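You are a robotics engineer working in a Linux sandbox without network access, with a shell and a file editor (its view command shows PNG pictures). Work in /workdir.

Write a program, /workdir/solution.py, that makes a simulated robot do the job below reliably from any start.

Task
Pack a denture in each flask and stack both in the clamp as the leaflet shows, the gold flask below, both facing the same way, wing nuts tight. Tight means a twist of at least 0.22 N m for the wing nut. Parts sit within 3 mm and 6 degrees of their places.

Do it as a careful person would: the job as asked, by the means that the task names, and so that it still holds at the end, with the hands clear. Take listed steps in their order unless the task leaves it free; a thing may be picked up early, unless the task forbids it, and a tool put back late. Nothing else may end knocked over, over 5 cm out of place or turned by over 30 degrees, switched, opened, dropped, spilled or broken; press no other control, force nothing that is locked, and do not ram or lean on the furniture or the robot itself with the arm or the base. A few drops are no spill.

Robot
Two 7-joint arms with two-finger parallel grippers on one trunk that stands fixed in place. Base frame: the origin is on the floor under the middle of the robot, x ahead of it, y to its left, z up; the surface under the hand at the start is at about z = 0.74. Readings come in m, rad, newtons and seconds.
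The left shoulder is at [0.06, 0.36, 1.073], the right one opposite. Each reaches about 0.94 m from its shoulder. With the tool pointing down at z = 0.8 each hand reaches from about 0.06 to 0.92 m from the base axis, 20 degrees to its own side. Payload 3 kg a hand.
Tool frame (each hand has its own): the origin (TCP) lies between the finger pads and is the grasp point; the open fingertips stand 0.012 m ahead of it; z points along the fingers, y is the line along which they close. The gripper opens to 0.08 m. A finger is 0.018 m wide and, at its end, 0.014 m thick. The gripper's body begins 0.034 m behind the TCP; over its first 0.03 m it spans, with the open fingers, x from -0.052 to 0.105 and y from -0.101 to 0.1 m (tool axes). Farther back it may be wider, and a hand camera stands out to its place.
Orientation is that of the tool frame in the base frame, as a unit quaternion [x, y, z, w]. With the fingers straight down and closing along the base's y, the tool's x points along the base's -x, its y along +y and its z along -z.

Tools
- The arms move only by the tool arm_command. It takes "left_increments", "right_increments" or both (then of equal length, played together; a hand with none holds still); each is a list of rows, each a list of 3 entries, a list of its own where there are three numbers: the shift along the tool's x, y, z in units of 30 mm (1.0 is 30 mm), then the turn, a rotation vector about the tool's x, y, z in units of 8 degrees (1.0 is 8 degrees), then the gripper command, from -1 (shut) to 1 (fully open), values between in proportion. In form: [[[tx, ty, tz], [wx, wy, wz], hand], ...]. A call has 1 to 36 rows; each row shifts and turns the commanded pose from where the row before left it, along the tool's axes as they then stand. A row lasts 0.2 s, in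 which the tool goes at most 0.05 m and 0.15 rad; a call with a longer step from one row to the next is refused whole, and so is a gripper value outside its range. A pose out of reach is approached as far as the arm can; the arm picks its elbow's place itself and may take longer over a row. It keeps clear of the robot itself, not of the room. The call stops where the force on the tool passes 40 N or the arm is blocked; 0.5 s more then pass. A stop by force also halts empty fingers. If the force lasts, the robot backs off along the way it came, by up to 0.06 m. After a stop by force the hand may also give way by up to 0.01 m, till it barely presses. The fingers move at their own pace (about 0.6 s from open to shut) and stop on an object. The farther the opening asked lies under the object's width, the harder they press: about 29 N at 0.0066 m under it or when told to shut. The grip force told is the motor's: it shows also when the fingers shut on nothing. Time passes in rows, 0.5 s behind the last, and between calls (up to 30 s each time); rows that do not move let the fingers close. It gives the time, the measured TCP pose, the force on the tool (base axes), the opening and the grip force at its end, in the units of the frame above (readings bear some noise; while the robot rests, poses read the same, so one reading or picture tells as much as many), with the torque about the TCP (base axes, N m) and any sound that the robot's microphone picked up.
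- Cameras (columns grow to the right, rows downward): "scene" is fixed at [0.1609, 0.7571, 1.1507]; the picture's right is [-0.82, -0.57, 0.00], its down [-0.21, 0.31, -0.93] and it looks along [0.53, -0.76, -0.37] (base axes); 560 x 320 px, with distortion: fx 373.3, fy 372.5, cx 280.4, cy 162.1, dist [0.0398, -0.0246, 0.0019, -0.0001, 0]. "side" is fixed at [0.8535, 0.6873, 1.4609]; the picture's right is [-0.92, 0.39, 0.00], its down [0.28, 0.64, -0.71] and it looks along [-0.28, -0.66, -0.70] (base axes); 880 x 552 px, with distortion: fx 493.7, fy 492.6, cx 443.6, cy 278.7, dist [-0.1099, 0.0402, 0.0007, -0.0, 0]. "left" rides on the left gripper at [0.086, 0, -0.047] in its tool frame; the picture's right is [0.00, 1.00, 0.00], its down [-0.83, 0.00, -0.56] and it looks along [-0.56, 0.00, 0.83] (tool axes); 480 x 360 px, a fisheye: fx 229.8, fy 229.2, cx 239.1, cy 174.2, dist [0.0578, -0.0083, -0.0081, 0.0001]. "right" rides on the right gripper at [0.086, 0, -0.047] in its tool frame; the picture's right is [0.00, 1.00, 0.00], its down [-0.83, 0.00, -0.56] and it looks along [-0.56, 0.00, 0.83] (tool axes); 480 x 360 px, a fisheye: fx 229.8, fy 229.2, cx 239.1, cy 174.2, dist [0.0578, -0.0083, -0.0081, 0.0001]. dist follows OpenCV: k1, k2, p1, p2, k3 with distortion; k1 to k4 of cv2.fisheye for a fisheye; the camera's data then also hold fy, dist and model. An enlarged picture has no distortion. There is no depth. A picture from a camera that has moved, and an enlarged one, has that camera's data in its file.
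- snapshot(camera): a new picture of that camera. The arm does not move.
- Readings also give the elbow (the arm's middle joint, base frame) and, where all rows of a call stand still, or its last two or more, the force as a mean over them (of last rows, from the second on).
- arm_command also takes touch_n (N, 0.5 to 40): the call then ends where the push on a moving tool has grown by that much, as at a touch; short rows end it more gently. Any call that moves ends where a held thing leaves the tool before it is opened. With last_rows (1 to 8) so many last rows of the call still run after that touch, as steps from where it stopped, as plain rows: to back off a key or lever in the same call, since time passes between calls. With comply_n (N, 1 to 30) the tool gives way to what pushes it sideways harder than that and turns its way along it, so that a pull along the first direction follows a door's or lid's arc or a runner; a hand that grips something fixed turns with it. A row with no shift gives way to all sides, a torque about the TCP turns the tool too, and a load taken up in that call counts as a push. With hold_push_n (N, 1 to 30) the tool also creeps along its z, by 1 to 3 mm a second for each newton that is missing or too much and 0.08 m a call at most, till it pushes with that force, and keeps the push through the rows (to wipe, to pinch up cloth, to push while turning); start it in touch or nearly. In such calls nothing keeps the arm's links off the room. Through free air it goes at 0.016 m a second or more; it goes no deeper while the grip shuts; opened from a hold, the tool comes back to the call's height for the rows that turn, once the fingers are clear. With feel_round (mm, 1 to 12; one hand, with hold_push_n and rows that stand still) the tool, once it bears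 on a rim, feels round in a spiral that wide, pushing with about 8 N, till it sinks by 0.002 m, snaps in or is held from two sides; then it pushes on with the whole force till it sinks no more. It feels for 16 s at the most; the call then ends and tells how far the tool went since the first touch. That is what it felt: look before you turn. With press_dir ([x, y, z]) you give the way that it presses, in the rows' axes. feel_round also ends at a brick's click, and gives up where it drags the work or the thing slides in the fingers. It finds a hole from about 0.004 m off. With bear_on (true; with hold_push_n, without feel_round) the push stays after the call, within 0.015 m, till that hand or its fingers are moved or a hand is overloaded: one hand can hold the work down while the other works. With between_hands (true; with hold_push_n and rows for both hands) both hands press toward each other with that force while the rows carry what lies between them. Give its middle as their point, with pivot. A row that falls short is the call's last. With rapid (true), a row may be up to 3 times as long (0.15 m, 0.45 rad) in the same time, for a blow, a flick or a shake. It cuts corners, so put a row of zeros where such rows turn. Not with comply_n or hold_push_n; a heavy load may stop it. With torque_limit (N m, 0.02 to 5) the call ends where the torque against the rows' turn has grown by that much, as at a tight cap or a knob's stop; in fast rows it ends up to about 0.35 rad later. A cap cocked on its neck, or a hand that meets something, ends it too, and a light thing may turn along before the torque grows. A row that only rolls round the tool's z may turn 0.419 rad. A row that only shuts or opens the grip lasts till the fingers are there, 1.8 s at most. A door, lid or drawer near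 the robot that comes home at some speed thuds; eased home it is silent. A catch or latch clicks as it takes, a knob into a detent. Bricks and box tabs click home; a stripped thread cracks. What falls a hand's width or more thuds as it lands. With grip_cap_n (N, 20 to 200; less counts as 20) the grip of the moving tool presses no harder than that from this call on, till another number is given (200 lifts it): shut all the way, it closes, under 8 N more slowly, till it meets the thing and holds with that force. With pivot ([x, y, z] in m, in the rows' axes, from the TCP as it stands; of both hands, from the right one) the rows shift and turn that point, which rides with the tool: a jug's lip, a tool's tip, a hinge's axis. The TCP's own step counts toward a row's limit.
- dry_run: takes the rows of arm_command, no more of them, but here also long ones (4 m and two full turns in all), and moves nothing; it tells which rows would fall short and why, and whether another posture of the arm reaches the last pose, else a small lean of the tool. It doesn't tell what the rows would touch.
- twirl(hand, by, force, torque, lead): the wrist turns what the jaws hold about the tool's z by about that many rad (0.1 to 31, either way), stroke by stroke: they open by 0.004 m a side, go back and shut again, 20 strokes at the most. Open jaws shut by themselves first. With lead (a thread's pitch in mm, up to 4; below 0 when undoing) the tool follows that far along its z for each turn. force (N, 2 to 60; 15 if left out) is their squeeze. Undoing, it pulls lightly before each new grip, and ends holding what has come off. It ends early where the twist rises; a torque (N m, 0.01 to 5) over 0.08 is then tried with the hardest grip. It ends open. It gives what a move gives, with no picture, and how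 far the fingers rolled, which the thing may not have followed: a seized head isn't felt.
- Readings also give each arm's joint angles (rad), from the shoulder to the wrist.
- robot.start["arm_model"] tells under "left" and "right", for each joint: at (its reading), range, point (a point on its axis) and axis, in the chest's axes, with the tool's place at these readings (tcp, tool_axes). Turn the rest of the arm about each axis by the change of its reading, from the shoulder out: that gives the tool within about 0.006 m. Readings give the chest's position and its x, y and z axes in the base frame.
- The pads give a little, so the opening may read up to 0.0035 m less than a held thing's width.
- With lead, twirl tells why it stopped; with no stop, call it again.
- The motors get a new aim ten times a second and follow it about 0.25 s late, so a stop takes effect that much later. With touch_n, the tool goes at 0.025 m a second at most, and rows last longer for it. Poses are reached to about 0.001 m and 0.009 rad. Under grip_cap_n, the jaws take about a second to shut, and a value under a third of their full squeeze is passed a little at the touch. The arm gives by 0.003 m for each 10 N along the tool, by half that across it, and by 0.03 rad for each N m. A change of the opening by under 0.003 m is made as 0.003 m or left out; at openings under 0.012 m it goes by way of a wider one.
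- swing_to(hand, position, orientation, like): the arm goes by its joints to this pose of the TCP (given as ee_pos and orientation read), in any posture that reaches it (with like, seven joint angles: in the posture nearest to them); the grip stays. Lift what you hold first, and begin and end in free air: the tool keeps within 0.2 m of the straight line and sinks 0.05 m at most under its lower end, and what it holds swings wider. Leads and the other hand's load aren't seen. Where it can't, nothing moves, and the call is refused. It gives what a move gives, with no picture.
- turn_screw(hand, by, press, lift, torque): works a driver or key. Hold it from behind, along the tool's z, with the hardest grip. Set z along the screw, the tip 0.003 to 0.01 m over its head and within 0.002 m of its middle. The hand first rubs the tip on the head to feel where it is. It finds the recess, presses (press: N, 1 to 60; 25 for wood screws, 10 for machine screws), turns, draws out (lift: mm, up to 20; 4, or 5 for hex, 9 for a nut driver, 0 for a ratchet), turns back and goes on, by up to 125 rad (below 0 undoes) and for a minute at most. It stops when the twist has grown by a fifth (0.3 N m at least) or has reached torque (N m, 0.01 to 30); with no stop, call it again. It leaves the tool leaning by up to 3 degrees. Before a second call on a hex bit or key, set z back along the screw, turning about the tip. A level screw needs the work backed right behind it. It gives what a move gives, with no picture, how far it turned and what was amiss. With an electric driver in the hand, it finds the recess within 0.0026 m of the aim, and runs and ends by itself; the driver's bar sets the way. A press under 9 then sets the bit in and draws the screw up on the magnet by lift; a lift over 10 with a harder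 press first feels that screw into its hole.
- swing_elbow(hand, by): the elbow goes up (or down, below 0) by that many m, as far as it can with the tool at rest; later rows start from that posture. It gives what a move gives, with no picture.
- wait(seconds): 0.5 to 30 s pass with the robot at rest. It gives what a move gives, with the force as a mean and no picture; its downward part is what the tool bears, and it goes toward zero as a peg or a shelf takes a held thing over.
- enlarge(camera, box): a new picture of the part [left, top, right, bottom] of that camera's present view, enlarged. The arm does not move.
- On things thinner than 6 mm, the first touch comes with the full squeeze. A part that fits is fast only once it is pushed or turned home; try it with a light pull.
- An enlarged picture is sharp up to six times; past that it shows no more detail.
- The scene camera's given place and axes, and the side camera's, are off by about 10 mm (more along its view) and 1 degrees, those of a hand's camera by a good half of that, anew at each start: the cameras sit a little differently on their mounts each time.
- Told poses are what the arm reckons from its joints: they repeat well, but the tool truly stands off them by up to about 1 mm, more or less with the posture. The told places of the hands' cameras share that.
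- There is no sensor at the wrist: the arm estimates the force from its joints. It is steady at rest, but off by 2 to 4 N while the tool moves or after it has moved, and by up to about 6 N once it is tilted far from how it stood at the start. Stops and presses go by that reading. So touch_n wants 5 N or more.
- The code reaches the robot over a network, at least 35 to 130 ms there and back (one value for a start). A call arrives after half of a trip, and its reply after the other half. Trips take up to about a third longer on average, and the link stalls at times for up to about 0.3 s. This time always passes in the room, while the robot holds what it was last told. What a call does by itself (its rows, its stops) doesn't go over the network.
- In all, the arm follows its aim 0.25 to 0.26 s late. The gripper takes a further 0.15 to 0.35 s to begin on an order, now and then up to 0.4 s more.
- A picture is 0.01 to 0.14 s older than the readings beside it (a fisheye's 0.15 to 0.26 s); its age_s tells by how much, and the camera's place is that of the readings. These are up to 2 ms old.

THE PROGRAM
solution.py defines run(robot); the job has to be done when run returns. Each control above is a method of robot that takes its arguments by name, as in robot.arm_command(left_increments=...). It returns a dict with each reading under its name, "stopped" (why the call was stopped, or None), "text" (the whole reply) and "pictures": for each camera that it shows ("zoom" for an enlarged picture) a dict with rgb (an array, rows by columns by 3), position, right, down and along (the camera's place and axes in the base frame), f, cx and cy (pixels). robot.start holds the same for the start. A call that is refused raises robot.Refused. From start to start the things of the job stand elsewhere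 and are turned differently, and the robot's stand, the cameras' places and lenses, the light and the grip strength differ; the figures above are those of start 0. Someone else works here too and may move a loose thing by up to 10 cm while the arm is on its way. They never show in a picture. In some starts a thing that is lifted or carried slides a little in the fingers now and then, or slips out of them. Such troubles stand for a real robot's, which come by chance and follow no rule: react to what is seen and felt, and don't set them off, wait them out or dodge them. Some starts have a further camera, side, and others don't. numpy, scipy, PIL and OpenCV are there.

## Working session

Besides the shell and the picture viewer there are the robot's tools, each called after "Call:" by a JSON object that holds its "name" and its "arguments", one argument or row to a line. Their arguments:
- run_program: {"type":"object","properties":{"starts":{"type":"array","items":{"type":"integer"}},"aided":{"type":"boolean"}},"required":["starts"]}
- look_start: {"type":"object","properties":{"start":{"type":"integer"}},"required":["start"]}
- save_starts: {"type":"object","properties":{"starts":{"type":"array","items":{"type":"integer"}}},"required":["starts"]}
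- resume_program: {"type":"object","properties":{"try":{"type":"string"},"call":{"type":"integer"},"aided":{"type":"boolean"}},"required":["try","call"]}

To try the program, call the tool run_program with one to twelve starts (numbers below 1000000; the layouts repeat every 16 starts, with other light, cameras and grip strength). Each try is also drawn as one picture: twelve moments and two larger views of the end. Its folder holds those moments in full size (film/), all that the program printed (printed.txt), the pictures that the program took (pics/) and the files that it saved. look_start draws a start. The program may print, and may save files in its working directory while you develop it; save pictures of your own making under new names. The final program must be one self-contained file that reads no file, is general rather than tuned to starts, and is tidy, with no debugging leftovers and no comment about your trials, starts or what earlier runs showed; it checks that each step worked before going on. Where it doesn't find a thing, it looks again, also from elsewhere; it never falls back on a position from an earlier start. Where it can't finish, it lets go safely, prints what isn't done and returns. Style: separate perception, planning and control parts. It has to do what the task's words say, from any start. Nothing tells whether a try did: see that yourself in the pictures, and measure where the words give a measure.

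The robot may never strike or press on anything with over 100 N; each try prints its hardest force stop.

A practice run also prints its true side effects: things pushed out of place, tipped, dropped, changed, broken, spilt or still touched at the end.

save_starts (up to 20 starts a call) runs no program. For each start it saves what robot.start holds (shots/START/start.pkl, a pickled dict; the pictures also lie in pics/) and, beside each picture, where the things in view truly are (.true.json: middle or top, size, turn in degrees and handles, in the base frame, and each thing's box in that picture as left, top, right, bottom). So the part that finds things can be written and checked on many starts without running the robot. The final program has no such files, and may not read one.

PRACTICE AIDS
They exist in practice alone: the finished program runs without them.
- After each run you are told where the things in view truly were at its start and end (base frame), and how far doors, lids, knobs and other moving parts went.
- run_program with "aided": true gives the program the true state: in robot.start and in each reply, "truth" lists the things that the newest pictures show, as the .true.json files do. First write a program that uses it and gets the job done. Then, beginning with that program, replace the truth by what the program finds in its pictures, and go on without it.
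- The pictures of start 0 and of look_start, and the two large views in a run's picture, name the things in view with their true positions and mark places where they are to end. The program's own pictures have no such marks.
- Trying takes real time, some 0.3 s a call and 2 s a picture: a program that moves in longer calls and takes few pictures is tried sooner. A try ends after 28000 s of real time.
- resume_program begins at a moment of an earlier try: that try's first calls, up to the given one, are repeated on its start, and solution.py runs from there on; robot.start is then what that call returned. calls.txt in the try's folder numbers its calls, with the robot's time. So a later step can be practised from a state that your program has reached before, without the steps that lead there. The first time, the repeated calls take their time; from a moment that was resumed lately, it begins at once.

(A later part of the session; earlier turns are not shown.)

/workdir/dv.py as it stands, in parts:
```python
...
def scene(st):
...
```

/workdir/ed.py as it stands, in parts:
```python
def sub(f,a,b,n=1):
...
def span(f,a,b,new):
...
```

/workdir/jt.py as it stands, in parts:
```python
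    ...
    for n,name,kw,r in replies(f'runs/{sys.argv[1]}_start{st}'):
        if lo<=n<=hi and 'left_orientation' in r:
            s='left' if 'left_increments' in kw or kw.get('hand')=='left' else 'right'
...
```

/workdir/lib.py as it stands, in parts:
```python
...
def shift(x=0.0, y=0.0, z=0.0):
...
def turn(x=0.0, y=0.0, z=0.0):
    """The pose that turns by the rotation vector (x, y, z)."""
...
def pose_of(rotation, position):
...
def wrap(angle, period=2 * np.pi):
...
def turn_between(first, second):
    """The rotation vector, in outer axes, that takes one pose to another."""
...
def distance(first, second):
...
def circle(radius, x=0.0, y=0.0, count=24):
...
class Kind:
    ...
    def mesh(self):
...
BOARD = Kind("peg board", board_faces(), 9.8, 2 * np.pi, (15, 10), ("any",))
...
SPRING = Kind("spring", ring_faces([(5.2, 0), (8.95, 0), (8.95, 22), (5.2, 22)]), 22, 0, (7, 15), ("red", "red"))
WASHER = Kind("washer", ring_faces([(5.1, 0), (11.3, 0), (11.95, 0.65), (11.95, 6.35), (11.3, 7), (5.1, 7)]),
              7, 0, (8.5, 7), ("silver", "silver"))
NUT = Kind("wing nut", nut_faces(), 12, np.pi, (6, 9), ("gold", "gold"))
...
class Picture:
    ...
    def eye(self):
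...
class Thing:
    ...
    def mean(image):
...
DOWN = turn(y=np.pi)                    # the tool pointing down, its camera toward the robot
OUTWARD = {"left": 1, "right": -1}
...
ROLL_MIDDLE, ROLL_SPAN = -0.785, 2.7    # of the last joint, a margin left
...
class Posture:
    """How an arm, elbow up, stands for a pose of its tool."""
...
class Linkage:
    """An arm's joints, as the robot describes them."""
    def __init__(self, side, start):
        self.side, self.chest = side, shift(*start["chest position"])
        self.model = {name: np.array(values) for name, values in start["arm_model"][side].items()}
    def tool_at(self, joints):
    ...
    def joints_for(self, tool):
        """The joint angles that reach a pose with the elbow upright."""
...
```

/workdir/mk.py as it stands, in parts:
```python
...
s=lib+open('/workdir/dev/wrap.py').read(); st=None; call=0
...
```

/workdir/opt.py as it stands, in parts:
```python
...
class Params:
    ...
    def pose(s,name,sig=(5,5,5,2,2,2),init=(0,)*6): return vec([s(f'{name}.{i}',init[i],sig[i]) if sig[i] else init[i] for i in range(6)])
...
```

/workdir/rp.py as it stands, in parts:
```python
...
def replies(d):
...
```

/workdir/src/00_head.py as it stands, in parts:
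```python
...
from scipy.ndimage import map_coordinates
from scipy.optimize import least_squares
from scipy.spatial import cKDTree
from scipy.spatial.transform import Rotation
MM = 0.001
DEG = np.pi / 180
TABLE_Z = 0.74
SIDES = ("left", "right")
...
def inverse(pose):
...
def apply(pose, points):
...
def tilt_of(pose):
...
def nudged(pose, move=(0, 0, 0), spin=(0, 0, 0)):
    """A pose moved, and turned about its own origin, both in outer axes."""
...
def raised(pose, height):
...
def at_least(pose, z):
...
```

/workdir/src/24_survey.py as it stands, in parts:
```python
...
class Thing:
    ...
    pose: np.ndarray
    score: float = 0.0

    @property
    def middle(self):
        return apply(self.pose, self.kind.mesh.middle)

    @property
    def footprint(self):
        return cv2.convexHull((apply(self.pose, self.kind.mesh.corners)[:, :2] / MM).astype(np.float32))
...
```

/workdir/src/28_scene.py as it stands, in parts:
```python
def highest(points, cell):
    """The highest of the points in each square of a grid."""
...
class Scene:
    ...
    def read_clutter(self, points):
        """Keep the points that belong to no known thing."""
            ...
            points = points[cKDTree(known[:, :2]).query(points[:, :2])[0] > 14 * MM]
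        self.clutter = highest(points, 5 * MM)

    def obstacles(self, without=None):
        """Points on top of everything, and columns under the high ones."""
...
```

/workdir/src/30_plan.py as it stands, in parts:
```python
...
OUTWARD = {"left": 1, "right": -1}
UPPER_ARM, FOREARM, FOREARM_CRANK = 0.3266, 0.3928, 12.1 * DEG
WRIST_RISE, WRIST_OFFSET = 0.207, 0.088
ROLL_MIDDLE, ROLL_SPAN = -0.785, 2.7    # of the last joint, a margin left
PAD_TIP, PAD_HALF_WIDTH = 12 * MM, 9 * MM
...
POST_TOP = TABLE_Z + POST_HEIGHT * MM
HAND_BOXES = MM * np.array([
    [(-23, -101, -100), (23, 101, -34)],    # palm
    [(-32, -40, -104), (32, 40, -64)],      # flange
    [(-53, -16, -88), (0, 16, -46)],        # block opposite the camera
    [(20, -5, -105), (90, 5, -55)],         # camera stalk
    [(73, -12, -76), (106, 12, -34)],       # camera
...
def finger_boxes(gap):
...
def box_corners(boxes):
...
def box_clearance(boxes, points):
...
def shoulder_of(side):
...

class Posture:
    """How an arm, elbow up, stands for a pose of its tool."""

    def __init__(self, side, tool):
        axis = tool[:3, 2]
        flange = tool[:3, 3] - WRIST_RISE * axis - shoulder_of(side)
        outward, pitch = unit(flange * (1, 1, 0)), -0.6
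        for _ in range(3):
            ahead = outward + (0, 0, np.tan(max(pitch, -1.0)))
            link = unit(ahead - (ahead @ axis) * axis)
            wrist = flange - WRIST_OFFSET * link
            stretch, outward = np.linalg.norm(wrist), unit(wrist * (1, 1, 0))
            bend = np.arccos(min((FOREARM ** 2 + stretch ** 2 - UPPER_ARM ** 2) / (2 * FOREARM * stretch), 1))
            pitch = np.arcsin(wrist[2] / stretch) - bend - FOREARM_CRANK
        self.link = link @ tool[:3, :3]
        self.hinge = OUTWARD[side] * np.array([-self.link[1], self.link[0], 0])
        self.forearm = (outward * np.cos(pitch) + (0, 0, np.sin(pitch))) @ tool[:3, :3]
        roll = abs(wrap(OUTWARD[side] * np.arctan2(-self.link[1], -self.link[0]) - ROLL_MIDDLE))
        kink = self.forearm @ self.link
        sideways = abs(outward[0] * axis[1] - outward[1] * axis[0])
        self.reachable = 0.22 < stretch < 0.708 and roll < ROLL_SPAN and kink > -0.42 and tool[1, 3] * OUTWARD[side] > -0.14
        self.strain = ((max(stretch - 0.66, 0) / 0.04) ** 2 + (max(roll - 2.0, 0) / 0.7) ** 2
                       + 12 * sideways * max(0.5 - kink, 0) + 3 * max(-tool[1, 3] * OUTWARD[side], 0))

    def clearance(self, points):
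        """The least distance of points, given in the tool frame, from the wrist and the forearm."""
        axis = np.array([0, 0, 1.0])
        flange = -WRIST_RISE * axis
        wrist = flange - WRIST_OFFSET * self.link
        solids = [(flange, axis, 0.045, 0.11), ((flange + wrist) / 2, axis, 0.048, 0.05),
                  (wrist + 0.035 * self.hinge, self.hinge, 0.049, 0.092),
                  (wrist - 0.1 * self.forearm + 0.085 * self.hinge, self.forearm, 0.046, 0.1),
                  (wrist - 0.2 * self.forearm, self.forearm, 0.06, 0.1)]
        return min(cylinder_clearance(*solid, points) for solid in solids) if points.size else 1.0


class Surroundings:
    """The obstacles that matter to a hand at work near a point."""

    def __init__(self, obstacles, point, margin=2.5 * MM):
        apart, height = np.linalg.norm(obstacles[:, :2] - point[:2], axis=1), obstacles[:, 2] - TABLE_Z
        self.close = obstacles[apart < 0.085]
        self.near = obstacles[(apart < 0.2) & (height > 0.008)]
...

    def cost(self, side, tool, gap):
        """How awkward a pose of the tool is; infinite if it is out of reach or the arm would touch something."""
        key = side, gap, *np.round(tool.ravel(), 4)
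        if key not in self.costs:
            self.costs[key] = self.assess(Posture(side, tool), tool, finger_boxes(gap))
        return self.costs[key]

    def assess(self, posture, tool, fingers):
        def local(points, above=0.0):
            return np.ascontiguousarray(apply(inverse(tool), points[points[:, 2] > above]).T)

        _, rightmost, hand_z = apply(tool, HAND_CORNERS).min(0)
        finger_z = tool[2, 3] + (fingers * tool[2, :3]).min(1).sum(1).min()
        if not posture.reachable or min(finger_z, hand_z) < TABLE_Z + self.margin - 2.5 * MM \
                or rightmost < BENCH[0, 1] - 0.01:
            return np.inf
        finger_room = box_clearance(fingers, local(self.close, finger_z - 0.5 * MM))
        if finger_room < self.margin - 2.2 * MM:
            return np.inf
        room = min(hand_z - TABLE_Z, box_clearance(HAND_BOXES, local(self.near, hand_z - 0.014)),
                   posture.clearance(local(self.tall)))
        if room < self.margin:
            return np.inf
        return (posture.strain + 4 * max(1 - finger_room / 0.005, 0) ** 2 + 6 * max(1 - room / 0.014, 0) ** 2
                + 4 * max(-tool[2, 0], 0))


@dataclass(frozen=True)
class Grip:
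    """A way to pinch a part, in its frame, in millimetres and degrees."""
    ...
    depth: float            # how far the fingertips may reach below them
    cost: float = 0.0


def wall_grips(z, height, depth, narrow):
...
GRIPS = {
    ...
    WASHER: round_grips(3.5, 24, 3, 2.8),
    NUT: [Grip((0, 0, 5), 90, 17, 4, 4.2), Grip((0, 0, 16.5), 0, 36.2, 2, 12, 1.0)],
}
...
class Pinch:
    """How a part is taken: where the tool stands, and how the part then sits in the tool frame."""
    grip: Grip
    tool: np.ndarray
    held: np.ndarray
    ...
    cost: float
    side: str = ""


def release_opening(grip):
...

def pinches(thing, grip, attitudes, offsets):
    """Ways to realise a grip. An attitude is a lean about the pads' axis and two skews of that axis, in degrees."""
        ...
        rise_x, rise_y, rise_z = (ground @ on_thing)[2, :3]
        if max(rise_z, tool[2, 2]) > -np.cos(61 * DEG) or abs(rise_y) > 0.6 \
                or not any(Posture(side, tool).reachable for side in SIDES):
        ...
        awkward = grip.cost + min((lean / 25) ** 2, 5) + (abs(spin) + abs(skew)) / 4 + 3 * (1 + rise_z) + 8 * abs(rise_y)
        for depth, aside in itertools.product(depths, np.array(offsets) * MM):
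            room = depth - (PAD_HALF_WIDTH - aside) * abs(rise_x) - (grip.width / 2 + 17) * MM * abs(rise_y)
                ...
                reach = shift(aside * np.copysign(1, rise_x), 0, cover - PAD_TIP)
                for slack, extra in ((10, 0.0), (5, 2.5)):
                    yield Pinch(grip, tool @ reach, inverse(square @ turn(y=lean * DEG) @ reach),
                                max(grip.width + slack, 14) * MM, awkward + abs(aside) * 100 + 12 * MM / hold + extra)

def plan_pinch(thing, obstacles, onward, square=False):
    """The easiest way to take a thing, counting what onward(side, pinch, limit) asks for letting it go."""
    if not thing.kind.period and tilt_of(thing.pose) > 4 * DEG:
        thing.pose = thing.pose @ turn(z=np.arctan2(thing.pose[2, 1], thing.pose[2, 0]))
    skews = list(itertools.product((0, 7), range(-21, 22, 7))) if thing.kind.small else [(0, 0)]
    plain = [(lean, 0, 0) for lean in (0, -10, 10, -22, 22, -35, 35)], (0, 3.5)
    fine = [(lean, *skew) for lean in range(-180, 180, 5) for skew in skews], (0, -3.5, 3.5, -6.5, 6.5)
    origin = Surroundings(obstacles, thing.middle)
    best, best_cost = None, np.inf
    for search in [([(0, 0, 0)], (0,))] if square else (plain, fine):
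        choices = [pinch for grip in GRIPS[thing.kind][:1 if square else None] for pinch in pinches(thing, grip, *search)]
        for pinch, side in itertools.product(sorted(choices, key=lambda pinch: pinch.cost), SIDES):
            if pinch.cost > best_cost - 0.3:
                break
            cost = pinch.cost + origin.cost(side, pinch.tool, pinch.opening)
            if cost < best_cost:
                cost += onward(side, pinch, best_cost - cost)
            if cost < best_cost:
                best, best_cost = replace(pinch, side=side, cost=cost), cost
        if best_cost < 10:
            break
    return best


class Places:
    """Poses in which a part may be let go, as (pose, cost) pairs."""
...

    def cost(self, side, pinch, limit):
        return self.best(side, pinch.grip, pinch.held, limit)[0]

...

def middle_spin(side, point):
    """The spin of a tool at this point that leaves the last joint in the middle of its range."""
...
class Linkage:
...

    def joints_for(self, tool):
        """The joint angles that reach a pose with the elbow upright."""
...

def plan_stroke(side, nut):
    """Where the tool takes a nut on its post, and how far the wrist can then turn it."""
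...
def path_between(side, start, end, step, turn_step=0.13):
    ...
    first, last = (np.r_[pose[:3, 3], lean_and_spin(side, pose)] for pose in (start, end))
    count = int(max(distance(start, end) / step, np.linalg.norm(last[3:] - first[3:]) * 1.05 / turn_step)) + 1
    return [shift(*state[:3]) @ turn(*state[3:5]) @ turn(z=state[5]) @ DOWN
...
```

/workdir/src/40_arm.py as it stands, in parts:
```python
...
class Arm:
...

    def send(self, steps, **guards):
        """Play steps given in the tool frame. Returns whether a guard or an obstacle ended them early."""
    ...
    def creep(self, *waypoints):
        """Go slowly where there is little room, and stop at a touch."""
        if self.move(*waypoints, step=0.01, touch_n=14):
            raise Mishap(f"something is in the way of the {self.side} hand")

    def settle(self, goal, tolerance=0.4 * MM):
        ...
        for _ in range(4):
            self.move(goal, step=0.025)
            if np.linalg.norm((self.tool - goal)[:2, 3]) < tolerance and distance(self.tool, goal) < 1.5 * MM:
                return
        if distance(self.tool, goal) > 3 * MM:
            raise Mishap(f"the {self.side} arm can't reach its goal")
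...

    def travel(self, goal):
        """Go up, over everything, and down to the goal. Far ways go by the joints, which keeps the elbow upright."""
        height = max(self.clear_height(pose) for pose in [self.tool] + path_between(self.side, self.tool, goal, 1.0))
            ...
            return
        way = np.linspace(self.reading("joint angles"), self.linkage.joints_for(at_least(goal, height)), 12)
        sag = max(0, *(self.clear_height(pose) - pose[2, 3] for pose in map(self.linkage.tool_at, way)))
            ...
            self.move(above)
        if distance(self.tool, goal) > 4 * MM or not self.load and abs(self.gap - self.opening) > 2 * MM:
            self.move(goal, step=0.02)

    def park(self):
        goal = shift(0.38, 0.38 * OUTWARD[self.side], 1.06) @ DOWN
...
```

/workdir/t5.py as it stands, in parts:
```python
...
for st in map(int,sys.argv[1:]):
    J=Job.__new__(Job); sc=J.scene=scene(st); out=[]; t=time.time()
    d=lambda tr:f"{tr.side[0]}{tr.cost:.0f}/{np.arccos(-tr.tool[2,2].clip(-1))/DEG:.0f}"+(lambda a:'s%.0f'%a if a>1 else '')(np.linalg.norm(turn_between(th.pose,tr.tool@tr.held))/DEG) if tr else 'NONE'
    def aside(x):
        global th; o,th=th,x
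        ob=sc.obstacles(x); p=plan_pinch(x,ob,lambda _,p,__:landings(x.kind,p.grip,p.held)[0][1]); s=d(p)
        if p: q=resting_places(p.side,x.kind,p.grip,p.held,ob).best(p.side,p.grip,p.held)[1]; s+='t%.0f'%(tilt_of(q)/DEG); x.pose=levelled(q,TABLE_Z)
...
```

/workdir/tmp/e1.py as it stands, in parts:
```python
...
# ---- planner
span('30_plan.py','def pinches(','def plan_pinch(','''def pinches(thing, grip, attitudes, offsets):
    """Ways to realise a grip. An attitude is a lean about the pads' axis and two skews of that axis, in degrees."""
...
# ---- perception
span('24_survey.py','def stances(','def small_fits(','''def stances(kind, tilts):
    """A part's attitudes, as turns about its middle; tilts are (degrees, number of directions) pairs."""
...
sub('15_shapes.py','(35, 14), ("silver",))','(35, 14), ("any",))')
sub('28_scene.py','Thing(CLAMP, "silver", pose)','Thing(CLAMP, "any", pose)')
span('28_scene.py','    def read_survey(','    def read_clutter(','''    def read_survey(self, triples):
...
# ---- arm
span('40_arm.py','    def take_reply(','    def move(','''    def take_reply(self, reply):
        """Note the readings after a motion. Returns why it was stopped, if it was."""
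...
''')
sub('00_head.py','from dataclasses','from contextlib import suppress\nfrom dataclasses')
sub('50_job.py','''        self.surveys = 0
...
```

```bash
cd /workdir && cat > t9.py <<'E'
from dv import *
from rp import replies
def tool(r,s): return pose_of(Rotation.from_quat(r[s+'_orientation']).as_matrix(),r[s+'_ee_pos'])
def j7(side,T):
    P=Posture(side,T); return ROLL_MIDDLE+wrap(OUTWARD[side]*np.arctan2(-P.link[1],-P.link[0])-ROLL_MIDDLE),P
for st,side,ns in ((2,'right',(862,866,867)),(11,'left',(649,655))):
    R={n:r for n,_,_,r in replies(f'runs/025_start{st}')}; lk=Linkage(side,R[0]); print(R[0]['chest position'])
    for n in ns:
        T=tool(R[n],side); a,P=j7(side,T); print(n,T[:3,2],'%.2f'%a,P.reachable,'%.1f'%P.strain,'kink %.2f'%(P.forearm@P.link),lk.joints_for(T))
rng=np.random.default_rng(0); O=[]
while len(O)<500:
    T=shift(*rng.uniform((.35,-.14,.75),(.9,.45,1.1)))@turn(z=rng.uniform(0,6.3))@turn(x=rng.uniform(0,1))@turn(z=rng.uniform(0,6.3))@DOWN
    a,P=j7(side,T)
    if P.reachable: q=lk.joints_for(T); O.append((P.forearm@P.link,P.strain,abs(q[6]-a),distance(lk.tool_at(q),T)+.3*np.linalg.norm(turn_between(lk.tool_at(q),T))))
O=np.array(O)
for lo,hi in ((-.5,0),(0,.15),(.15,.3),(.3,.5),(.5,.7),(.7,1.1)):
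    m=(O[:,0]>lo)&(O[:,0]<=hi); print(lo,hi,m.sum(),np.quantile(O[m,2],(.5,.9,1)),(O[m,3]>.002).mean().round(2))
E
OMP_NUM_THREADS=1 python t9.py
```

```text
[-0.0001, -0.0001, 1.073]
862 [ 0.735  0.229 -0.639] -3.39 True 1.9 kink -0.13 [ 0.255  1.428  0.     0.897  0.486 -0.037 -3.648]
866 [ 0.731  0.218 -0.647] 2.23 False 2.1 kink 0.10 [ 0.234  0.809  0.     1.38   0.472  0.095 -3.647]
867 [ 0.428  0.48  -0.766] 1.85 True 1.5 kink 0.29 [ 0.454  0.254  0.     2.137  0.231  0.15  -3.648]
[-0.0001, 0.0001, 1.0729]
649 [ 0.304 -0.485 -0.82 ] 1.71 True 1.0 kink 0.38 [ 0.482 -0.065  0.     2.535  0.118  0.158 -3.648]
655 [ 0.306 -0.486 -0.819] 1.22 True 0.9 kink 0.26 [ 0.113  0.759  0.     2.231 -1.094 -0.528 -2.902]
-0.5 0 9 [0.835 1.714 3.935] 0.22
0 0.15 18 [0.383 1.804 4.405] 0.0
0.15 0.3 27 [0.197 1.851 3.648] 0.19
0.3 0.5 64 [0.052 2.299 5.384] 0.11
0.5 0.7 100 [0.006 0.264 5.554] 0.07
0.7 1.1 282 [0.001 0.01  5.469] 0.02
```

```bash
cd /workdir && cat > tmp/e2.py <<'E'
import sys; sys.path.insert(0,'/workdir')
from ed import *
sub('30_plan.py','UPPER_ARM, FOREARM, FOREARM_CRANK = 0.3266, 0.3928, 12.1 * DEG','UPPER_ARM, UPPER_CRANK = 0.3266, 14.63 * DEG\nFOREARM, FOREARM_CRANK = 0.3928, 12.13 * DEG')
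sub('30_plan.py','ROLL_MIDDLE, ROLL_SPAN = -0.785, 2.7    # of','ROLL_MIDDLE, ROLL_SPAN = -0.785, 2.6    # of')
span('30_plan.py','class Posture:','    def clearance(','''class Posture:
    """How an arm, elbow upright, stands for a pose of its tool."""

    def __init__(self, side, tool):
        mirror, axis = OUTWARD[side], tool[:3, 2]
        flange = tool[:3, 3] - WRIST_RISE * axis - shoulder_of(side)

        def solve(roll):
            """For angles of the last joint: how far the wrist's hinge is off square to the forearm, and the rest."""
            link = -np.outer(np.cos(roll), tool[:3, 0]) - np.outer(mirror * np.sin(roll), tool[:3, 1])
            hinge = np.outer(np.cos(roll), tool[:3, 1]) - np.outer(mirror * np.sin(roll), tool[:3, 0])
            x, y, z = (flange - WRIST_OFFSET * link).T
            bearing, rise, stretch = np.arctan2(y, x), np.arctan2(z, np.hypot(x, y)), np.sqrt(x * x + y * y + z * z)
            upper, lower = (np.arccos(np.clip((near ** 2 + stretch ** 2 - far ** 2) / (2 * near * stretch), -1, 1))
                            for near, far in ((UPPER_ARM, FOREARM), (FOREARM, UPPER_ARM)))
            lift, pitch = np.pi / 2 - rise - upper - UPPER_CRANK, rise - lower - FOREARM_CRANK
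            forearm = np.stack([np.cos(bearing) * np.cos(pitch), np.sin(bearing) * np.cos(pitch), np.sin(pitch)], 1)
            twist = np.arctan2(hinge[:, 2] / np.cos(pitch), hinge[:, 1] * np.cos(bearing) - hinge[:, 0] * np.sin(bearing))
            joints = np.stack([-mirror * bearing, lift, 0 * roll, np.pi / 2 - lift - pitch, -mirror * twist,
                               np.arctan2((forearm * link).sum(1), forearm @ axis), roll], 1)
            return (forearm * hinge).sum(1), joints, stretch, link, hinge, forearm

        rolls, step = np.linspace(ROLL_MIDDLE - np.pi, ROLL_MIDDLE + np.pi, 49, retstep=True)
        miss = solve(rolls)[0]
        roots = np.flatnonzero(miss[:-1] * miss[1:] <= 0)
        self.reachable = len(roots) > 0
        if not self.reachable:
            return
        slopes = np.diff(miss)[roots] / step
        _, joints, stretch, *axes = solve(rolls[roots] - miss[roots] / slopes)
        roll = abs(joints[:, 6] - ROLL_MIDDLE)
        allowed = (stretch > 0.22) & (stretch < 0.708) & (roll < ROLL_SPAN) & (joints[:, 5] > -0.4) & (abs(joints[:, 4]) < 1.9)
        strain = ((np.maximum(stretch - 0.66, 0) / 0.04) ** 2 + (np.maximum(roll - 2.0, 0) / 0.45) ** 2
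                  + (np.maximum(abs(joints[:, 4]) - 0.8, 0) / 0.6) ** 2)
        best = np.argmin(strain - 1000 * allowed)
        self.reachable, self.strain, self.joints = allowed[best], strain[best], joints[best]
        self.link, hinge, self.forearm = (vectors[best] @ tool[:3, :3] for vectors in axes)
        self.hinge = mirror * hinge

''')
span('30_plan.py','    def cost(self, side, tool, gap):','@dataclass(frozen=True)','''    def cost(self, side, tool, gap):
        """How awkward a pose of the tool is; infinite if it is out of reach or the arm would touch something."""
        key = side, gap, *np.round(tool.ravel(), 4)
        if key not in self.costs:
            self.costs[key] = self.assess(side, tool, finger_boxes(gap))
        return self.costs[key]

    def assess(self, side, tool, fingers):
        def local(points, above=0.0):
            return np.ascontiguousarray(apply(inverse(tool), points[points[:, 2] > above]).T)

        _, rightmost, hand_z = apply(tool, HAND_CORNERS).min(0)
        finger_z = tool[2, 3] + (fingers * tool[2, :3]).min(1).sum(1).min()
        if min(finger_z + 2.5 * MM, hand_z) < TABLE_Z + self.margin or rightmost < BENCH[0, 1] - 0.01:
            return np.inf
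        finger_room = box_clearance(fingers, local(self.close, finger_z - 0.5 * MM))
        posture = finger_room > self.margin - 2.2 * MM and Posture(side, tool)
        if not (posture and posture.reachable):
            return np.inf
        room = min(hand_z - TABLE_Z + 2 * MM, box_clearance(HAND_BOXES, local(self.near, hand_z - 0.014)),
                   posture.clearance(local(self.tall)))
        above = room > self.margin and Posture(side, at_least(tool, POST_TOP + 0.08))
        if not (above and above.reachable) or abs(above.joints[6] - posture.joints[6]) > 0.9:
            return np.inf
        return (max(posture.strain, above.strain) + 6 * (above.joints[6] - posture.joints[6]) ** 2 + 4 * max(-tool[2, 0], 0)
                + 4 * max(1 - finger_room / 0.005, 0) ** 2 + 6 * max(1 - room / 0.014, 0) ** 2 + 12 * max(1 - room / 0.006, 0))


''')
span('30_plan.py','    def joints_for(','def plan_stroke(','''    def way(self, joints, goal):
        """The tool's poses while the joints go straight to the posture for a goal."""
        return [self.tool_at(between) for between in np.linspace(joints, Posture(self.side, goal).joints, 14)[1:-1]]


''')
sub('00_head.py','from scipy.optimize import least_squares\n','')
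sub('30_plan.py','''    count = int(max(distance(start, end)''','''    if abs(wrap(last[5] - first[5])) < 1.0:
        last[5] = first[5] + wrap(last[5] - first[5])
    count = int(max(distance(start, end)''')
span('40_arm.py','        way = np.linspace(','        if distance(self.tool, goal) > 4 * MM or','''        way = self.linkage.way(self.reading("joint angles"), at_least(goal, height))
        sag = np.clip(max(self.clear_height(pose) - pose[2, 3] for pose in way), 0, 0.1)
        self.rise_to(self.tool[2, 3] + sag)
        self.swing(at_least(goal, max(height, goal[2, 3]) + sag))
''')
sub('40_arm.py','    def travel(','''    def swing(self, goal):
        """Go to a pose by the joints, which keeps the elbow upright; by rows along that way if that is refused."""
        try:
            if self.take_reply(self.robot.swing_to(hand=self.side, position=goal[:3, 3].tolist(),
                                                   orientation=Rotation.from_matrix(goal[:3, :3]).as_quat().tolist(),
                                                   like=Posture(self.side, goal).joints.tolist())):
                raise Mishap(f"the {self.side} arm was stopped: {self.reply['stopped']}")
        except self.robot.Refused:
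            way = self.linkage.way(self.reading("joint angles"), goal)
            self.move(*(at_least(pose, self.clear_height(pose)) for pose in way), goal)

    def travel(''')
sub('40_arm.py','and down to the goal. Far ways go by the joints, which keeps the elbow upright."""','and down to the goal."""')
E
python tmp/e2.py; cp tmp/lib_025.py lib025.py; python mk.py; cat > t9.py <<'E'
from dv import *
from rp import replies
R0=replies('runs/025_start8')[0][3]
rng=np.random.default_rng(0)
for side in SIDES:
  lk=Linkage(side,R0); O=[]; t=time.time(); n=0; no=0
  while len(O)<1000:
    T=shift(*rng.uniform((.35,-.14,.75),(.9,.45,1.1))*(1,OUTWARD[side],1))@turn(z=rng.uniform(0,6.3))@turn(x=rng.uniform(0,1))@turn(z=rng.uniform(0,6.3))@DOWN
    P=Posture(side,T); n+=1; no+=not hasattr(P,'joints')
    if P.reachable: F=lk.tool_at(P.joints); O.append((distance(F,T)*1000,np.linalg.norm(turn_between(F,T))/DEG))
  print(side,np.quantile(O,(.5,.99,1),axis=0).T,n,no,(time.time()-t)/n*1000)
E
export OMP_NUM_THREADS=1; python t9.py;  (timeout 550 python t5.py 13 8 12 0 1 2 3 4 > tmp/a.txt 2>&1 &  timeout 550 python t5.py 15 11 14 5 6 7 9 10 > tmp/b.txt 2>&1; wait); cat tmp/a.txt tmp/b.txt
```

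```text
left [[0.199 0.361 2.101]
 [0.011 0.06  1.378]] 1624 0 0.3589937839602015
right [[0.226 0.369 1.148]
 [0.014 0.066 0.506]] 1672 0 0.32023550791033145
13 38s lid(699,300):l14/10 bar(746,16):l25/50 spr(845,18):DNONE>NONE was(793,81):Dl20/17s7t5>l2/0 nut(791,-82):DNONE>NONE
8 21s dis(723,-355):r10/25 den(826,160):Dl4/10t0>r3/0 dis(827,234):Rl6/2t1 l4/0 den(846,-193):Dr6/22t1>r2/0 bar(733,-32):r9/5
12 7s bar(706,70):l22/50 nut(496,15):Dr2/0t0>r2/0
0 7s den(781,-113):r23/10 bar(689,84):l20/50 nut(826,-211):Dr3/10t0>l1/0 nut(777,-39):Dr4/10t0>l1/0
1 13s lid(657,293):l10/0 bar(697,15):l21/45 was(744,-26):Dr14/2t2>l2/0 nut(571,-121):Dr2/10t0>l1/0
2 15s dis(769,287):Rl3/0t0 l2/0 spr(912,-189):DNONE>NONE nut(751,101):Dl2/0t0>l1/0
3 5s den(797,226):Dl3/0t0>r2/0 nut(651,119):Dl4/22t1>r1/0
4 8s top(743,231):l10/0 dis(772,-189):Rr4/5t2 r2/0 bar(704,51):l24/50
15 20s lid(759,311):l32/40 bar(756,14):l24/50 was(855,-6):DNONE>NONE nut(855,131):Dl4/22t1>r2/0
11 9s dis(571,-82):r10/22 bar(653,54):l21/45 nut(797,-125):Dr4/22t1>r1/0 nut(814,97):Dl4/10t0>l1/0
14 11s dis(873,378):l12/25 den(794,-73):r30/45 dis(861,-193):r13/25
5 8s dis(809,-301):Rr6/6t2 r3/0 bar(692,-58):r22/45 nut(686,47):Dl6/22t2>l1/0
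6 20s top(457,58):r19/25 bar(701,66):l21/50 was(796,-24):Dr15/19t0>l2/0
7 12s bar(701,-21):r22/45 was(804,102):Dl23/11s22t0>l2/0 nut(774,-18):Dr6/5t0>l1/0
9 8s bar(693,75):l23/50
10 3s den(823,227):l11/0 den(823,-110):Dr5/22t1>l2/0 nut(687,36):Dl6/22t0>r1/0
```

```bash
cd /workdir && cat > tmp/e3.py <<'E'
import sys; sys.path.insert(0,'/workdir')
from ed import *
sub('30_plan.py','''        self.reachable = len(roots) > 0
        if not self.reachable:
            return
        slopes = np.diff(miss)[roots] / step
        _, joints, stretch, *axes = solve(rolls[roots] - miss[roots] / slopes)
''','''        _, joints, stretch, *axes = solve(rolls[roots] - step * miss[roots] / np.diff(miss)[roots])
''')
sub('30_plan.py','self.reachable, self.strain, self.joints = allowed[best], strain[best], joints[best]','self.reachable, self.stretch, self.strain, self.joints = allowed[best], stretch[best], strain[best], joints[best]')
sub('30_plan.py','-0.785, 2.6 ','-0.785, 2.7 ')
span('30_plan.py','        if not (above and above.reachable)','@dataclass(frozen=True)','''        if not above or above.stretch > 0.712:
            return np.inf
        return (posture.strain + min(6 * (above.joints[6] - posture.joints[6]) ** 2, 6) + 4 * max(-tool[2, 0], 0)
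                + 4 * max(1 - finger_room / 0.005, 0) ** 2 + 6 * max(1 - room / 0.014, 0) ** 2 + 12 * max(1 - room / 0.006, 0))


''')
sub('30_plan.py','room = min(hand_z - TABLE_Z + 2 * MM,','room = min(hand_z - TABLE_Z + 3 * MM,')
span('30_plan.py','    def way(','def plan_stroke(','''    def joints_for(self, tool, bound_for):
        """Joint angles for a pose, such that the arm goes on from there to another with its elbow upright."""
        def miss(joints):
            pose = self.tool_at(joints)
            return np.r_[(pose - tool)[:3, 3], 0.3 * turn_between(tool, pose), 0.005 * (joints - wished)]

        low, high = self.model["range"].T
        wished = np.clip(Posture(self.side, bound_for).joints, low + 0.25, high - 0.25)
        return least_squares(miss, wished, bounds=(low + 0.2, high - 0.2)).x

    def way(self, start, end):
        """The tool's poses while the joints go straight from one posture to another."""
        return [self.tool_at(joints) for joints in np.linspace(start, end, 14)[1:-1]]


''')
sub('00_head.py','from scipy.spatial import cK','from scipy.optimize import least_squares\nfrom scipy.spatial import cK')
span('40_arm.py','    def swing(','    def park(','''    def swing(self, goal, joints):
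        """Go to a pose by the joints, which keeps the elbow upright; by rows along that way if that is refused."""
        try:
            if self.take_reply(self.robot.swing_to(hand=self.side, position=goal[:3, 3].tolist(), like=joints.tolist(),
                                                   orientation=Rotation.from_matrix(goal[:3, :3]).as_quat().tolist())):
                raise Mishap(f"the {self.side} arm was stopped: {self.reply['stopped']}")
        except self.robot.Refused:
            self.move(*(at_least(pose, self.clear_height(pose)) for pose in self.linkage.way(self.joints, joints)), goal)

    def travel(self, goal, bound_for=None):
        """Go up, over everything, and down to the goal, in a posture that suits the pose that is to follow."""
        bound_for = goal if bound_for is None else bound_for
        height = max(self.clear_height(self.tool), self.clear_height(goal))
        self.rise_to(height)
        joints = self.linkage.joints_for(at_least(goal, height), bound_for)
        if np.linalg.norm((self.tool - goal)[:2, 3]) < 0.11 and abs(joints - self.joints).max() < 0.5:
            self.move(at_least(goal, height), goal, step=0.025)
            return
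        sag = max(0, *(self.clear_height(pose) - pose[2, 3] for pose in self.linkage.way(self.joints, joints)))
        self.rise_to(self.tool[2, 3] + sag)
        above = raised(at_least(goal, height), sag)
        self.swing(above, self.linkage.joints_for(above, bound_for))
        if distance(self.tool, goal) > 4 * MM or not self.load and abs(self.gap - self.opening) > 2 * MM:
            self.move(goal, step=0.02)

''')
sub('40_arm.py','''    @property
    def tool(self):''','''    @property
    def joints(self):
        return self.reading("joint angles")

    @property
    def tool(self):''')
sub('40_arm.py','''        if self.move(*waypoints, step=0.01, touch_n=14):
''','''        if self.move(*waypoints, step=0.01, touch_n=14) or self.pushing:
''')
sub('40_arm.py','''            self.move(goal, step=0.025)
            if np.linalg.norm(''','''            self.move(goal, step=0.025)
            if self.pushing:
                raise Mishap(f"something is in the way of the {self.side} hand")
            if np.linalg.norm(''')
sub('40_arm.py','''    def send(''','''    @property
    def pushing(self):
        return np.linalg.norm(self.reading("force")) > 14

    def send(''')
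sub('28_scene.py','''        self.clutter = highest(points, 5 * MM)
''','''        points = highest(points, 5 * MM)
        company = cKDTree(points).query_ball_point(points, 12 * MM, return_length=True)
        self.clutter = points[(company > 3) | (points[:, 2] > TABLE_Z + 25 * MM)]
''')
# planner
span('30_plan.py','def plan_pinch(','class Places:','''def plan_pinch(thing, obstacles, onward, square=False):
    """The easiest way to take a thing, counting what onward(side, pinch, limit) asks for letting it go."""
    if not thing.kind.period and tilt_of(thing.pose) > 4 * DEG:
        thing.pose = thing.pose @ turn(z=np.arctan2(thing.pose[2, 1], thing.pose[2, 0]))
    skews = list(itertools.product((0, 7), range(-21, 22, 7))) if thing.kind.small else [(0, 0)]
    plain = [(lean, 0, 0) for lean in (0, -10, 10, -22, 22, -35, 35)], (0, 3.5)
    fine = [(lean, *skew) for lean in range(-180, 180, 5) for skew in skews], (0, -3.5, 3.5, -6.5, 6.5)
    origin = Surroundings(obstacles, thing.middle)
    best, best_cost = None, np.inf
    for search in [([(0, 0, 0)], (0,))] if square else (plain, fine):
        choices = [pinch for grip in GRIPS[thing.kind][:1 if square else None] for pinch in pinches(thing, grip, *search)]
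        for pinch in sorted(choices, key=lambda pinch: pinch.cost):
            if pinch.cost > best_cost - 0.3:
                break
            cost = pinch.cost + origin.cost(pinch.side, pinch.tool, pinch.opening)
            if cost < best_cost:
                cost += onward(pinch, best_cost - cost)
            if cost < best_cost:
                best, best_cost = replace(pinch, cost=cost), cost
        if best_cost < 10:
            break
    return best


''')
sub('30_plan.py','onward(side, pinch, limit) asks','onward(pinch, limit) asks')
sub('30_plan.py','''    cost: float
    side: str = ""
''','''    cost: float
''')
sub('30_plan.py','''    grip: Grip
    tool: np.ndarray''','''    side: str
    grip: Grip
    tool: np.ndarray''')
span('30_plan.py','        if max(rise_z, tool[2, 2]) >','        for depth, aside in','''        if max(rise_z, tool[2, 2]) > -np.cos(61 * DEG) or abs(rise_y) > 0.6:
            continue
        sides = [side for side in SIDES if within_reach(side, tool)]
        awkward = (grip.cost + min((lean / 25) ** 2, 5) + (abs(spin) + abs(skew)) / 4 + 3 * (1 + rise_z) + 8 * abs(rise_y)
                   + distrust(thing, tool))
''')
sub('30_plan.py','''                for slack, extra in ((10, 0.0), (5, 2.5)):
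                    yield Pinch(grip, tool''','''                for side, (slack, extra) in itertools.product(sides, ((10, 0.0), (5, 2.5))):
                    yield Pinch(side, grip, tool''')
sub('30_plan.py','''def pinches(''','''def within_reach(side, tool):
    return tool[1, 3] * OUTWARD[side] > -0.14 and Posture(side, tool).reachable


def distrust(thing, tool):
    """What it costs to reach for a thing much as in a try that failed."""
    return sum(15 * max(1 - np.linalg.norm(turn_between(tool, failed)) / (30 * DEG), 0)
               for failed in thing.failures if distance(tool, failed) < 0.025)


def pinches(''')
sub('30_plan.py','''    def cost(self, side, pinch, limit):
        return self.best(side, pinch.grip''','''    def cost(self, pinch, limit):
        return self.best(pinch.side, pinch.grip''')
sub('30_plan.py','''    NUT: [Grip(''','''    BOARD: [replace(grip, at=(side * x, y, 14)) for grip in round_grips(14, 6.2, 2, 3.4)
            for x, y in ((42, -20), (66, 20)) for side in (-1, 1)],
    NUT: [Grip(''')
sub('24_survey.py','''    score: float = 0.0

    @property
    def middle''','''    score: float = 0.0
    failures: tuple = ()        # poses of the tool in which it couldn't be taken

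    @property
    def middle''')
sub('30_plan.py','def middle_spin(','''def plan_detour(thing, obstacles):
    """The easiest way to take a thing and stand it on the table."""
    return plan_pinch(thing, obstacles, lambda pinch, _: landings(thing.kind, pinch.grip, pinch.held)[0][1])


def plan_drag(thing, obstacles, move):
    """The easiest way to take hold of a thing and slide it over the table."""
    there = Surroundings(obstacles, thing.middle + move)
    return plan_pinch(thing, obstacles, lambda pinch, _: sum(
        there.cost(pinch.side, nudged(pinch.tool, share * move), pinch.opening) / 3 for share in (1, 0.66, 0.33)))


def plan_sweep(thing, obstacles, length=0.035):
    """How shut fingers can push a thing toward the open: the side, and the tool's first and last pose."""
    body = apply(thing.pose, thing.kind.mesh.surface)
    foot, top = body[:, 2].min(), body[:, 2].max()
    before, after = Surroundings(np.vstack([obstacles, body]), thing.middle), Surroundings(obstacles, thing.middle)
    low, tall = (cKDTree(obstacles[obstacles[:, 2] > z, :2]) for z in (foot + 4 * MM, TABLE_Z + 0.06))
    tips = box_corners(finger_boxes(0)[::3])
    leans = [np.eye(4)] + [turn(*rim * lean * DEG) for lean in (15, 30, 45) for rim in circle(1, count=8)]
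    options = []
    for way in np.arange(0, 360, 30) * DEG:
        ahead = turn(z=way)[:3, 0]
        track = thing.middle[:2] + np.outer((0, length / 2, length), ahead[:2])
        room, headroom = low.query(track)[0] - thing.kind.mesh.radius, tall.query(track)[0]
        if room[1:].min() < min(room[0], 0) + MM:
            continue
        gain = 200 * min(room[2], 0.02) + 100 * (headroom[2] - headroom[0]) - 2 * ahead[0]
        for z, lean, quarter in itertools.product(np.linspace(foot + 2 * MM, top - 3 * MM, 3), leans, range(4)):
            tool = lean @ turn(z=way + quarter * np.pi / 2) @ DOWN
            corners = apply(tool, tips)
            back = ((body[body[:, 2] > z - MM] - thing.middle) @ ahead).min() - (corners @ ahead).max() - 4 * MM
            start = shift(*(thing.middle + back * ahead)[:2], z - corners[:, 2].min()) @ tool
            options.append((300 * (z - foot) + 10 * (1 - lean[2, 2]) + distrust(thing, start) - gain, start, ahead))
    best, best_cost = None, np.inf
    for (cost, start, ahead), side in itertools.product(sorted(options, key=lambda option: option[0]), SIDES):
        end = nudged(start, (length + 4 * MM) * ahead)
        for around, tool in ((before, start), (after, end)):
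            if cost < best_cost:
                cost += around.cost(side, tool, 0)
        if cost < best_cost:
            best, best_cost = (side, start, end), cost
    return best


def middle_spin(''')
sub('30_plan.py','''        if not (posture and posture.reachable):''','''        if not (posture and posture.reachable):''')
sub('30_plan.py','''def within_reach(side, tool):
    return tool[1, 3] * OUTWARD[side] > -0.14 and Posture(side, tool).reachable


''','')
sub('30_plan.py','if within_reach(side, tool)]','if Posture(side, tool).reachable]')
sub('30_plan.py','''        allowed = (stretch > 0.22) & (stretch < 0.708) & (roll < ROLL_SPAN) & (joints[:, 5] > -0.4) & (abs(joints[:, 4]) < 1.9)
''','''        across = max(-mirror * tool[1, 3], 0)
        allowed = ((stretch > 0.22) & (stretch < 0.708) & (roll < ROLL_SPAN) & (joints[:, 5] > -0.4)
                   & (abs(joints[:, 4]) < 1.9) & (across < 0.14))
''')
sub('30_plan.py','- 0.8, 0) / 0.6) ** 2)','- 0.8, 0) / 0.6) ** 2 + 3 * across)')
sub('30_plan.py','self.close = obstacles[apart < 0.085]','self.close = obstacles[apart < 0.11]')
E
python tmp/e3.py; python mk.py
sed -i 's/plan_pinch(x,ob,lambda _,p,__:landings(x.kind,p.grip,p.held)\[0\]\[1\])/plan_detour(x,ob)/; s/sc=J.scene=scene(st);/sc=J.scene=scene(st); sc.read_clutter(sc.clutter);/' t5.py
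cat > t9.py <<'E'
from dv import *
import sys
d=lambda p:p and '%s %.0f lean %.0f'%(p.side[0],p.cost,np.arccos(-p.tool[2,2])/DEG)
def get(st,xy):
    sc=scene(st); sc.read_clutter(sc.clutter); x=min(sc.loose,key=lambda t:np.linalg.norm(t.middle[:2]*1000-xy)+999*(not t.kind.small))
    sc.loose=[t for t in sc.loose if t is x or t.kind in (BOARD,NUT) or t.kind is WASHER and x.kind is SPRING]; return sc,x
def sw(sc,x):
    t=time.time(); s=plan_sweep(x,sc.obstacles(x)); return s and (s[0][0],(s[1][:3,3]*1000).round(),((s[2]-s[1])[:2,3]*1000).round(),s[1][:3,2],'%.0fs'%(time.time()-t))
if sys.argv[1]=='a':
  for st,xy in ((2,(912,-189)),(7,(804,102)),(13,(791,-82)),(13,(845,18))):
    sc,x=get(st,xy); t=time.time(); print(st,x.kind.name,d(plan_detour(x,sc.obstacles(x))),'%.0fs'%(time.time()-t),sw(sc,x),flush=True)
for st,xy in ((13,(845,18)),) if sys.argv[1]=='a' else ((15,(855,-6)),):
  for m in ((0,42),(0,-42),(-30,-30),(-30,30),(-42,0),(0,-80),(0,80),(-20,-100)):
    sc,x=get(st,xy); b=sc.loose[0]; m=np.r_[m,0]/1000; dr=plan_drag(b,sc.obstacles(b),m)
    for t in (b,x): t.pose=nudged(t.pose,m)
    print(st,m,'drag',d(dr),'then',d(plan_detour(x,sc.obstacles(x))),flush=True)
E
export OMP_NUM_THREADS=1; (timeout 550 python t9.py a > tmp/a.txt 2>&1 &  timeout 550 python t9.py b > tmp/b.txt 2>&1; wait); cat tmp/a.txt tmp/b.txt
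```

```text
2 spring None 4s None
7 washer l 23 lean 11 4s ('l', array([830.,  86., 775.]), array([-34.,  20.]), array([ 0.523, -0.   , -0.852]), '0s')
13 wing nut None 1s None
13 spring l 28 lean 52 6s None
13 [0.    0.042 0.   ] drag l 9 lean 35 then l 10 lean 31
13 [ 0.    -0.042  0.   ] drag None then r 16 lean 25
13 [-0.03 -0.03  0.  ] drag l 18 lean 50 then r 12 lean 26
13 [-0.03  0.03  0.  ] drag l 9 lean 35 then l 7 lean 35
13 [-0.042  0.     0.   ] drag l 14 lean 45 then l 8 lean 35
13 [ 0.   -0.08  0.  ] drag None then r 12 lean 24
13 [0.   0.08 0.  ] drag l 9 lean 35 then l 3 lean 22
13 [-0.02 -0.1   0.  ] drag None then r 8 lean 21
15 [0.    0.042 0.   ] drag l 14 lean 35 then None
15 [ 0.    -0.042  0.   ] drag r 8 lean 35 then r 8 lean 35
15 [-0.03 -0.03  0.  ] drag r 8 lean 35 then r 6 lean 22
15 [-0.03  0.03  0.  ] drag l 11 lean 35 then None
15 [-0.042  0.     0.   ] drag r 8 lean 35 then r 9 lean 40
15 [ 0.   -0.08  0.  ] drag r 8 lean 35 then r 6 lean 22
15 [0.   0.08 0.  ] drag l 17 lean 30 then l 12 lean 45
15 [-0.02 -0.1   0.  ] drag r 8 lean 35 then r 4 lean 10
```

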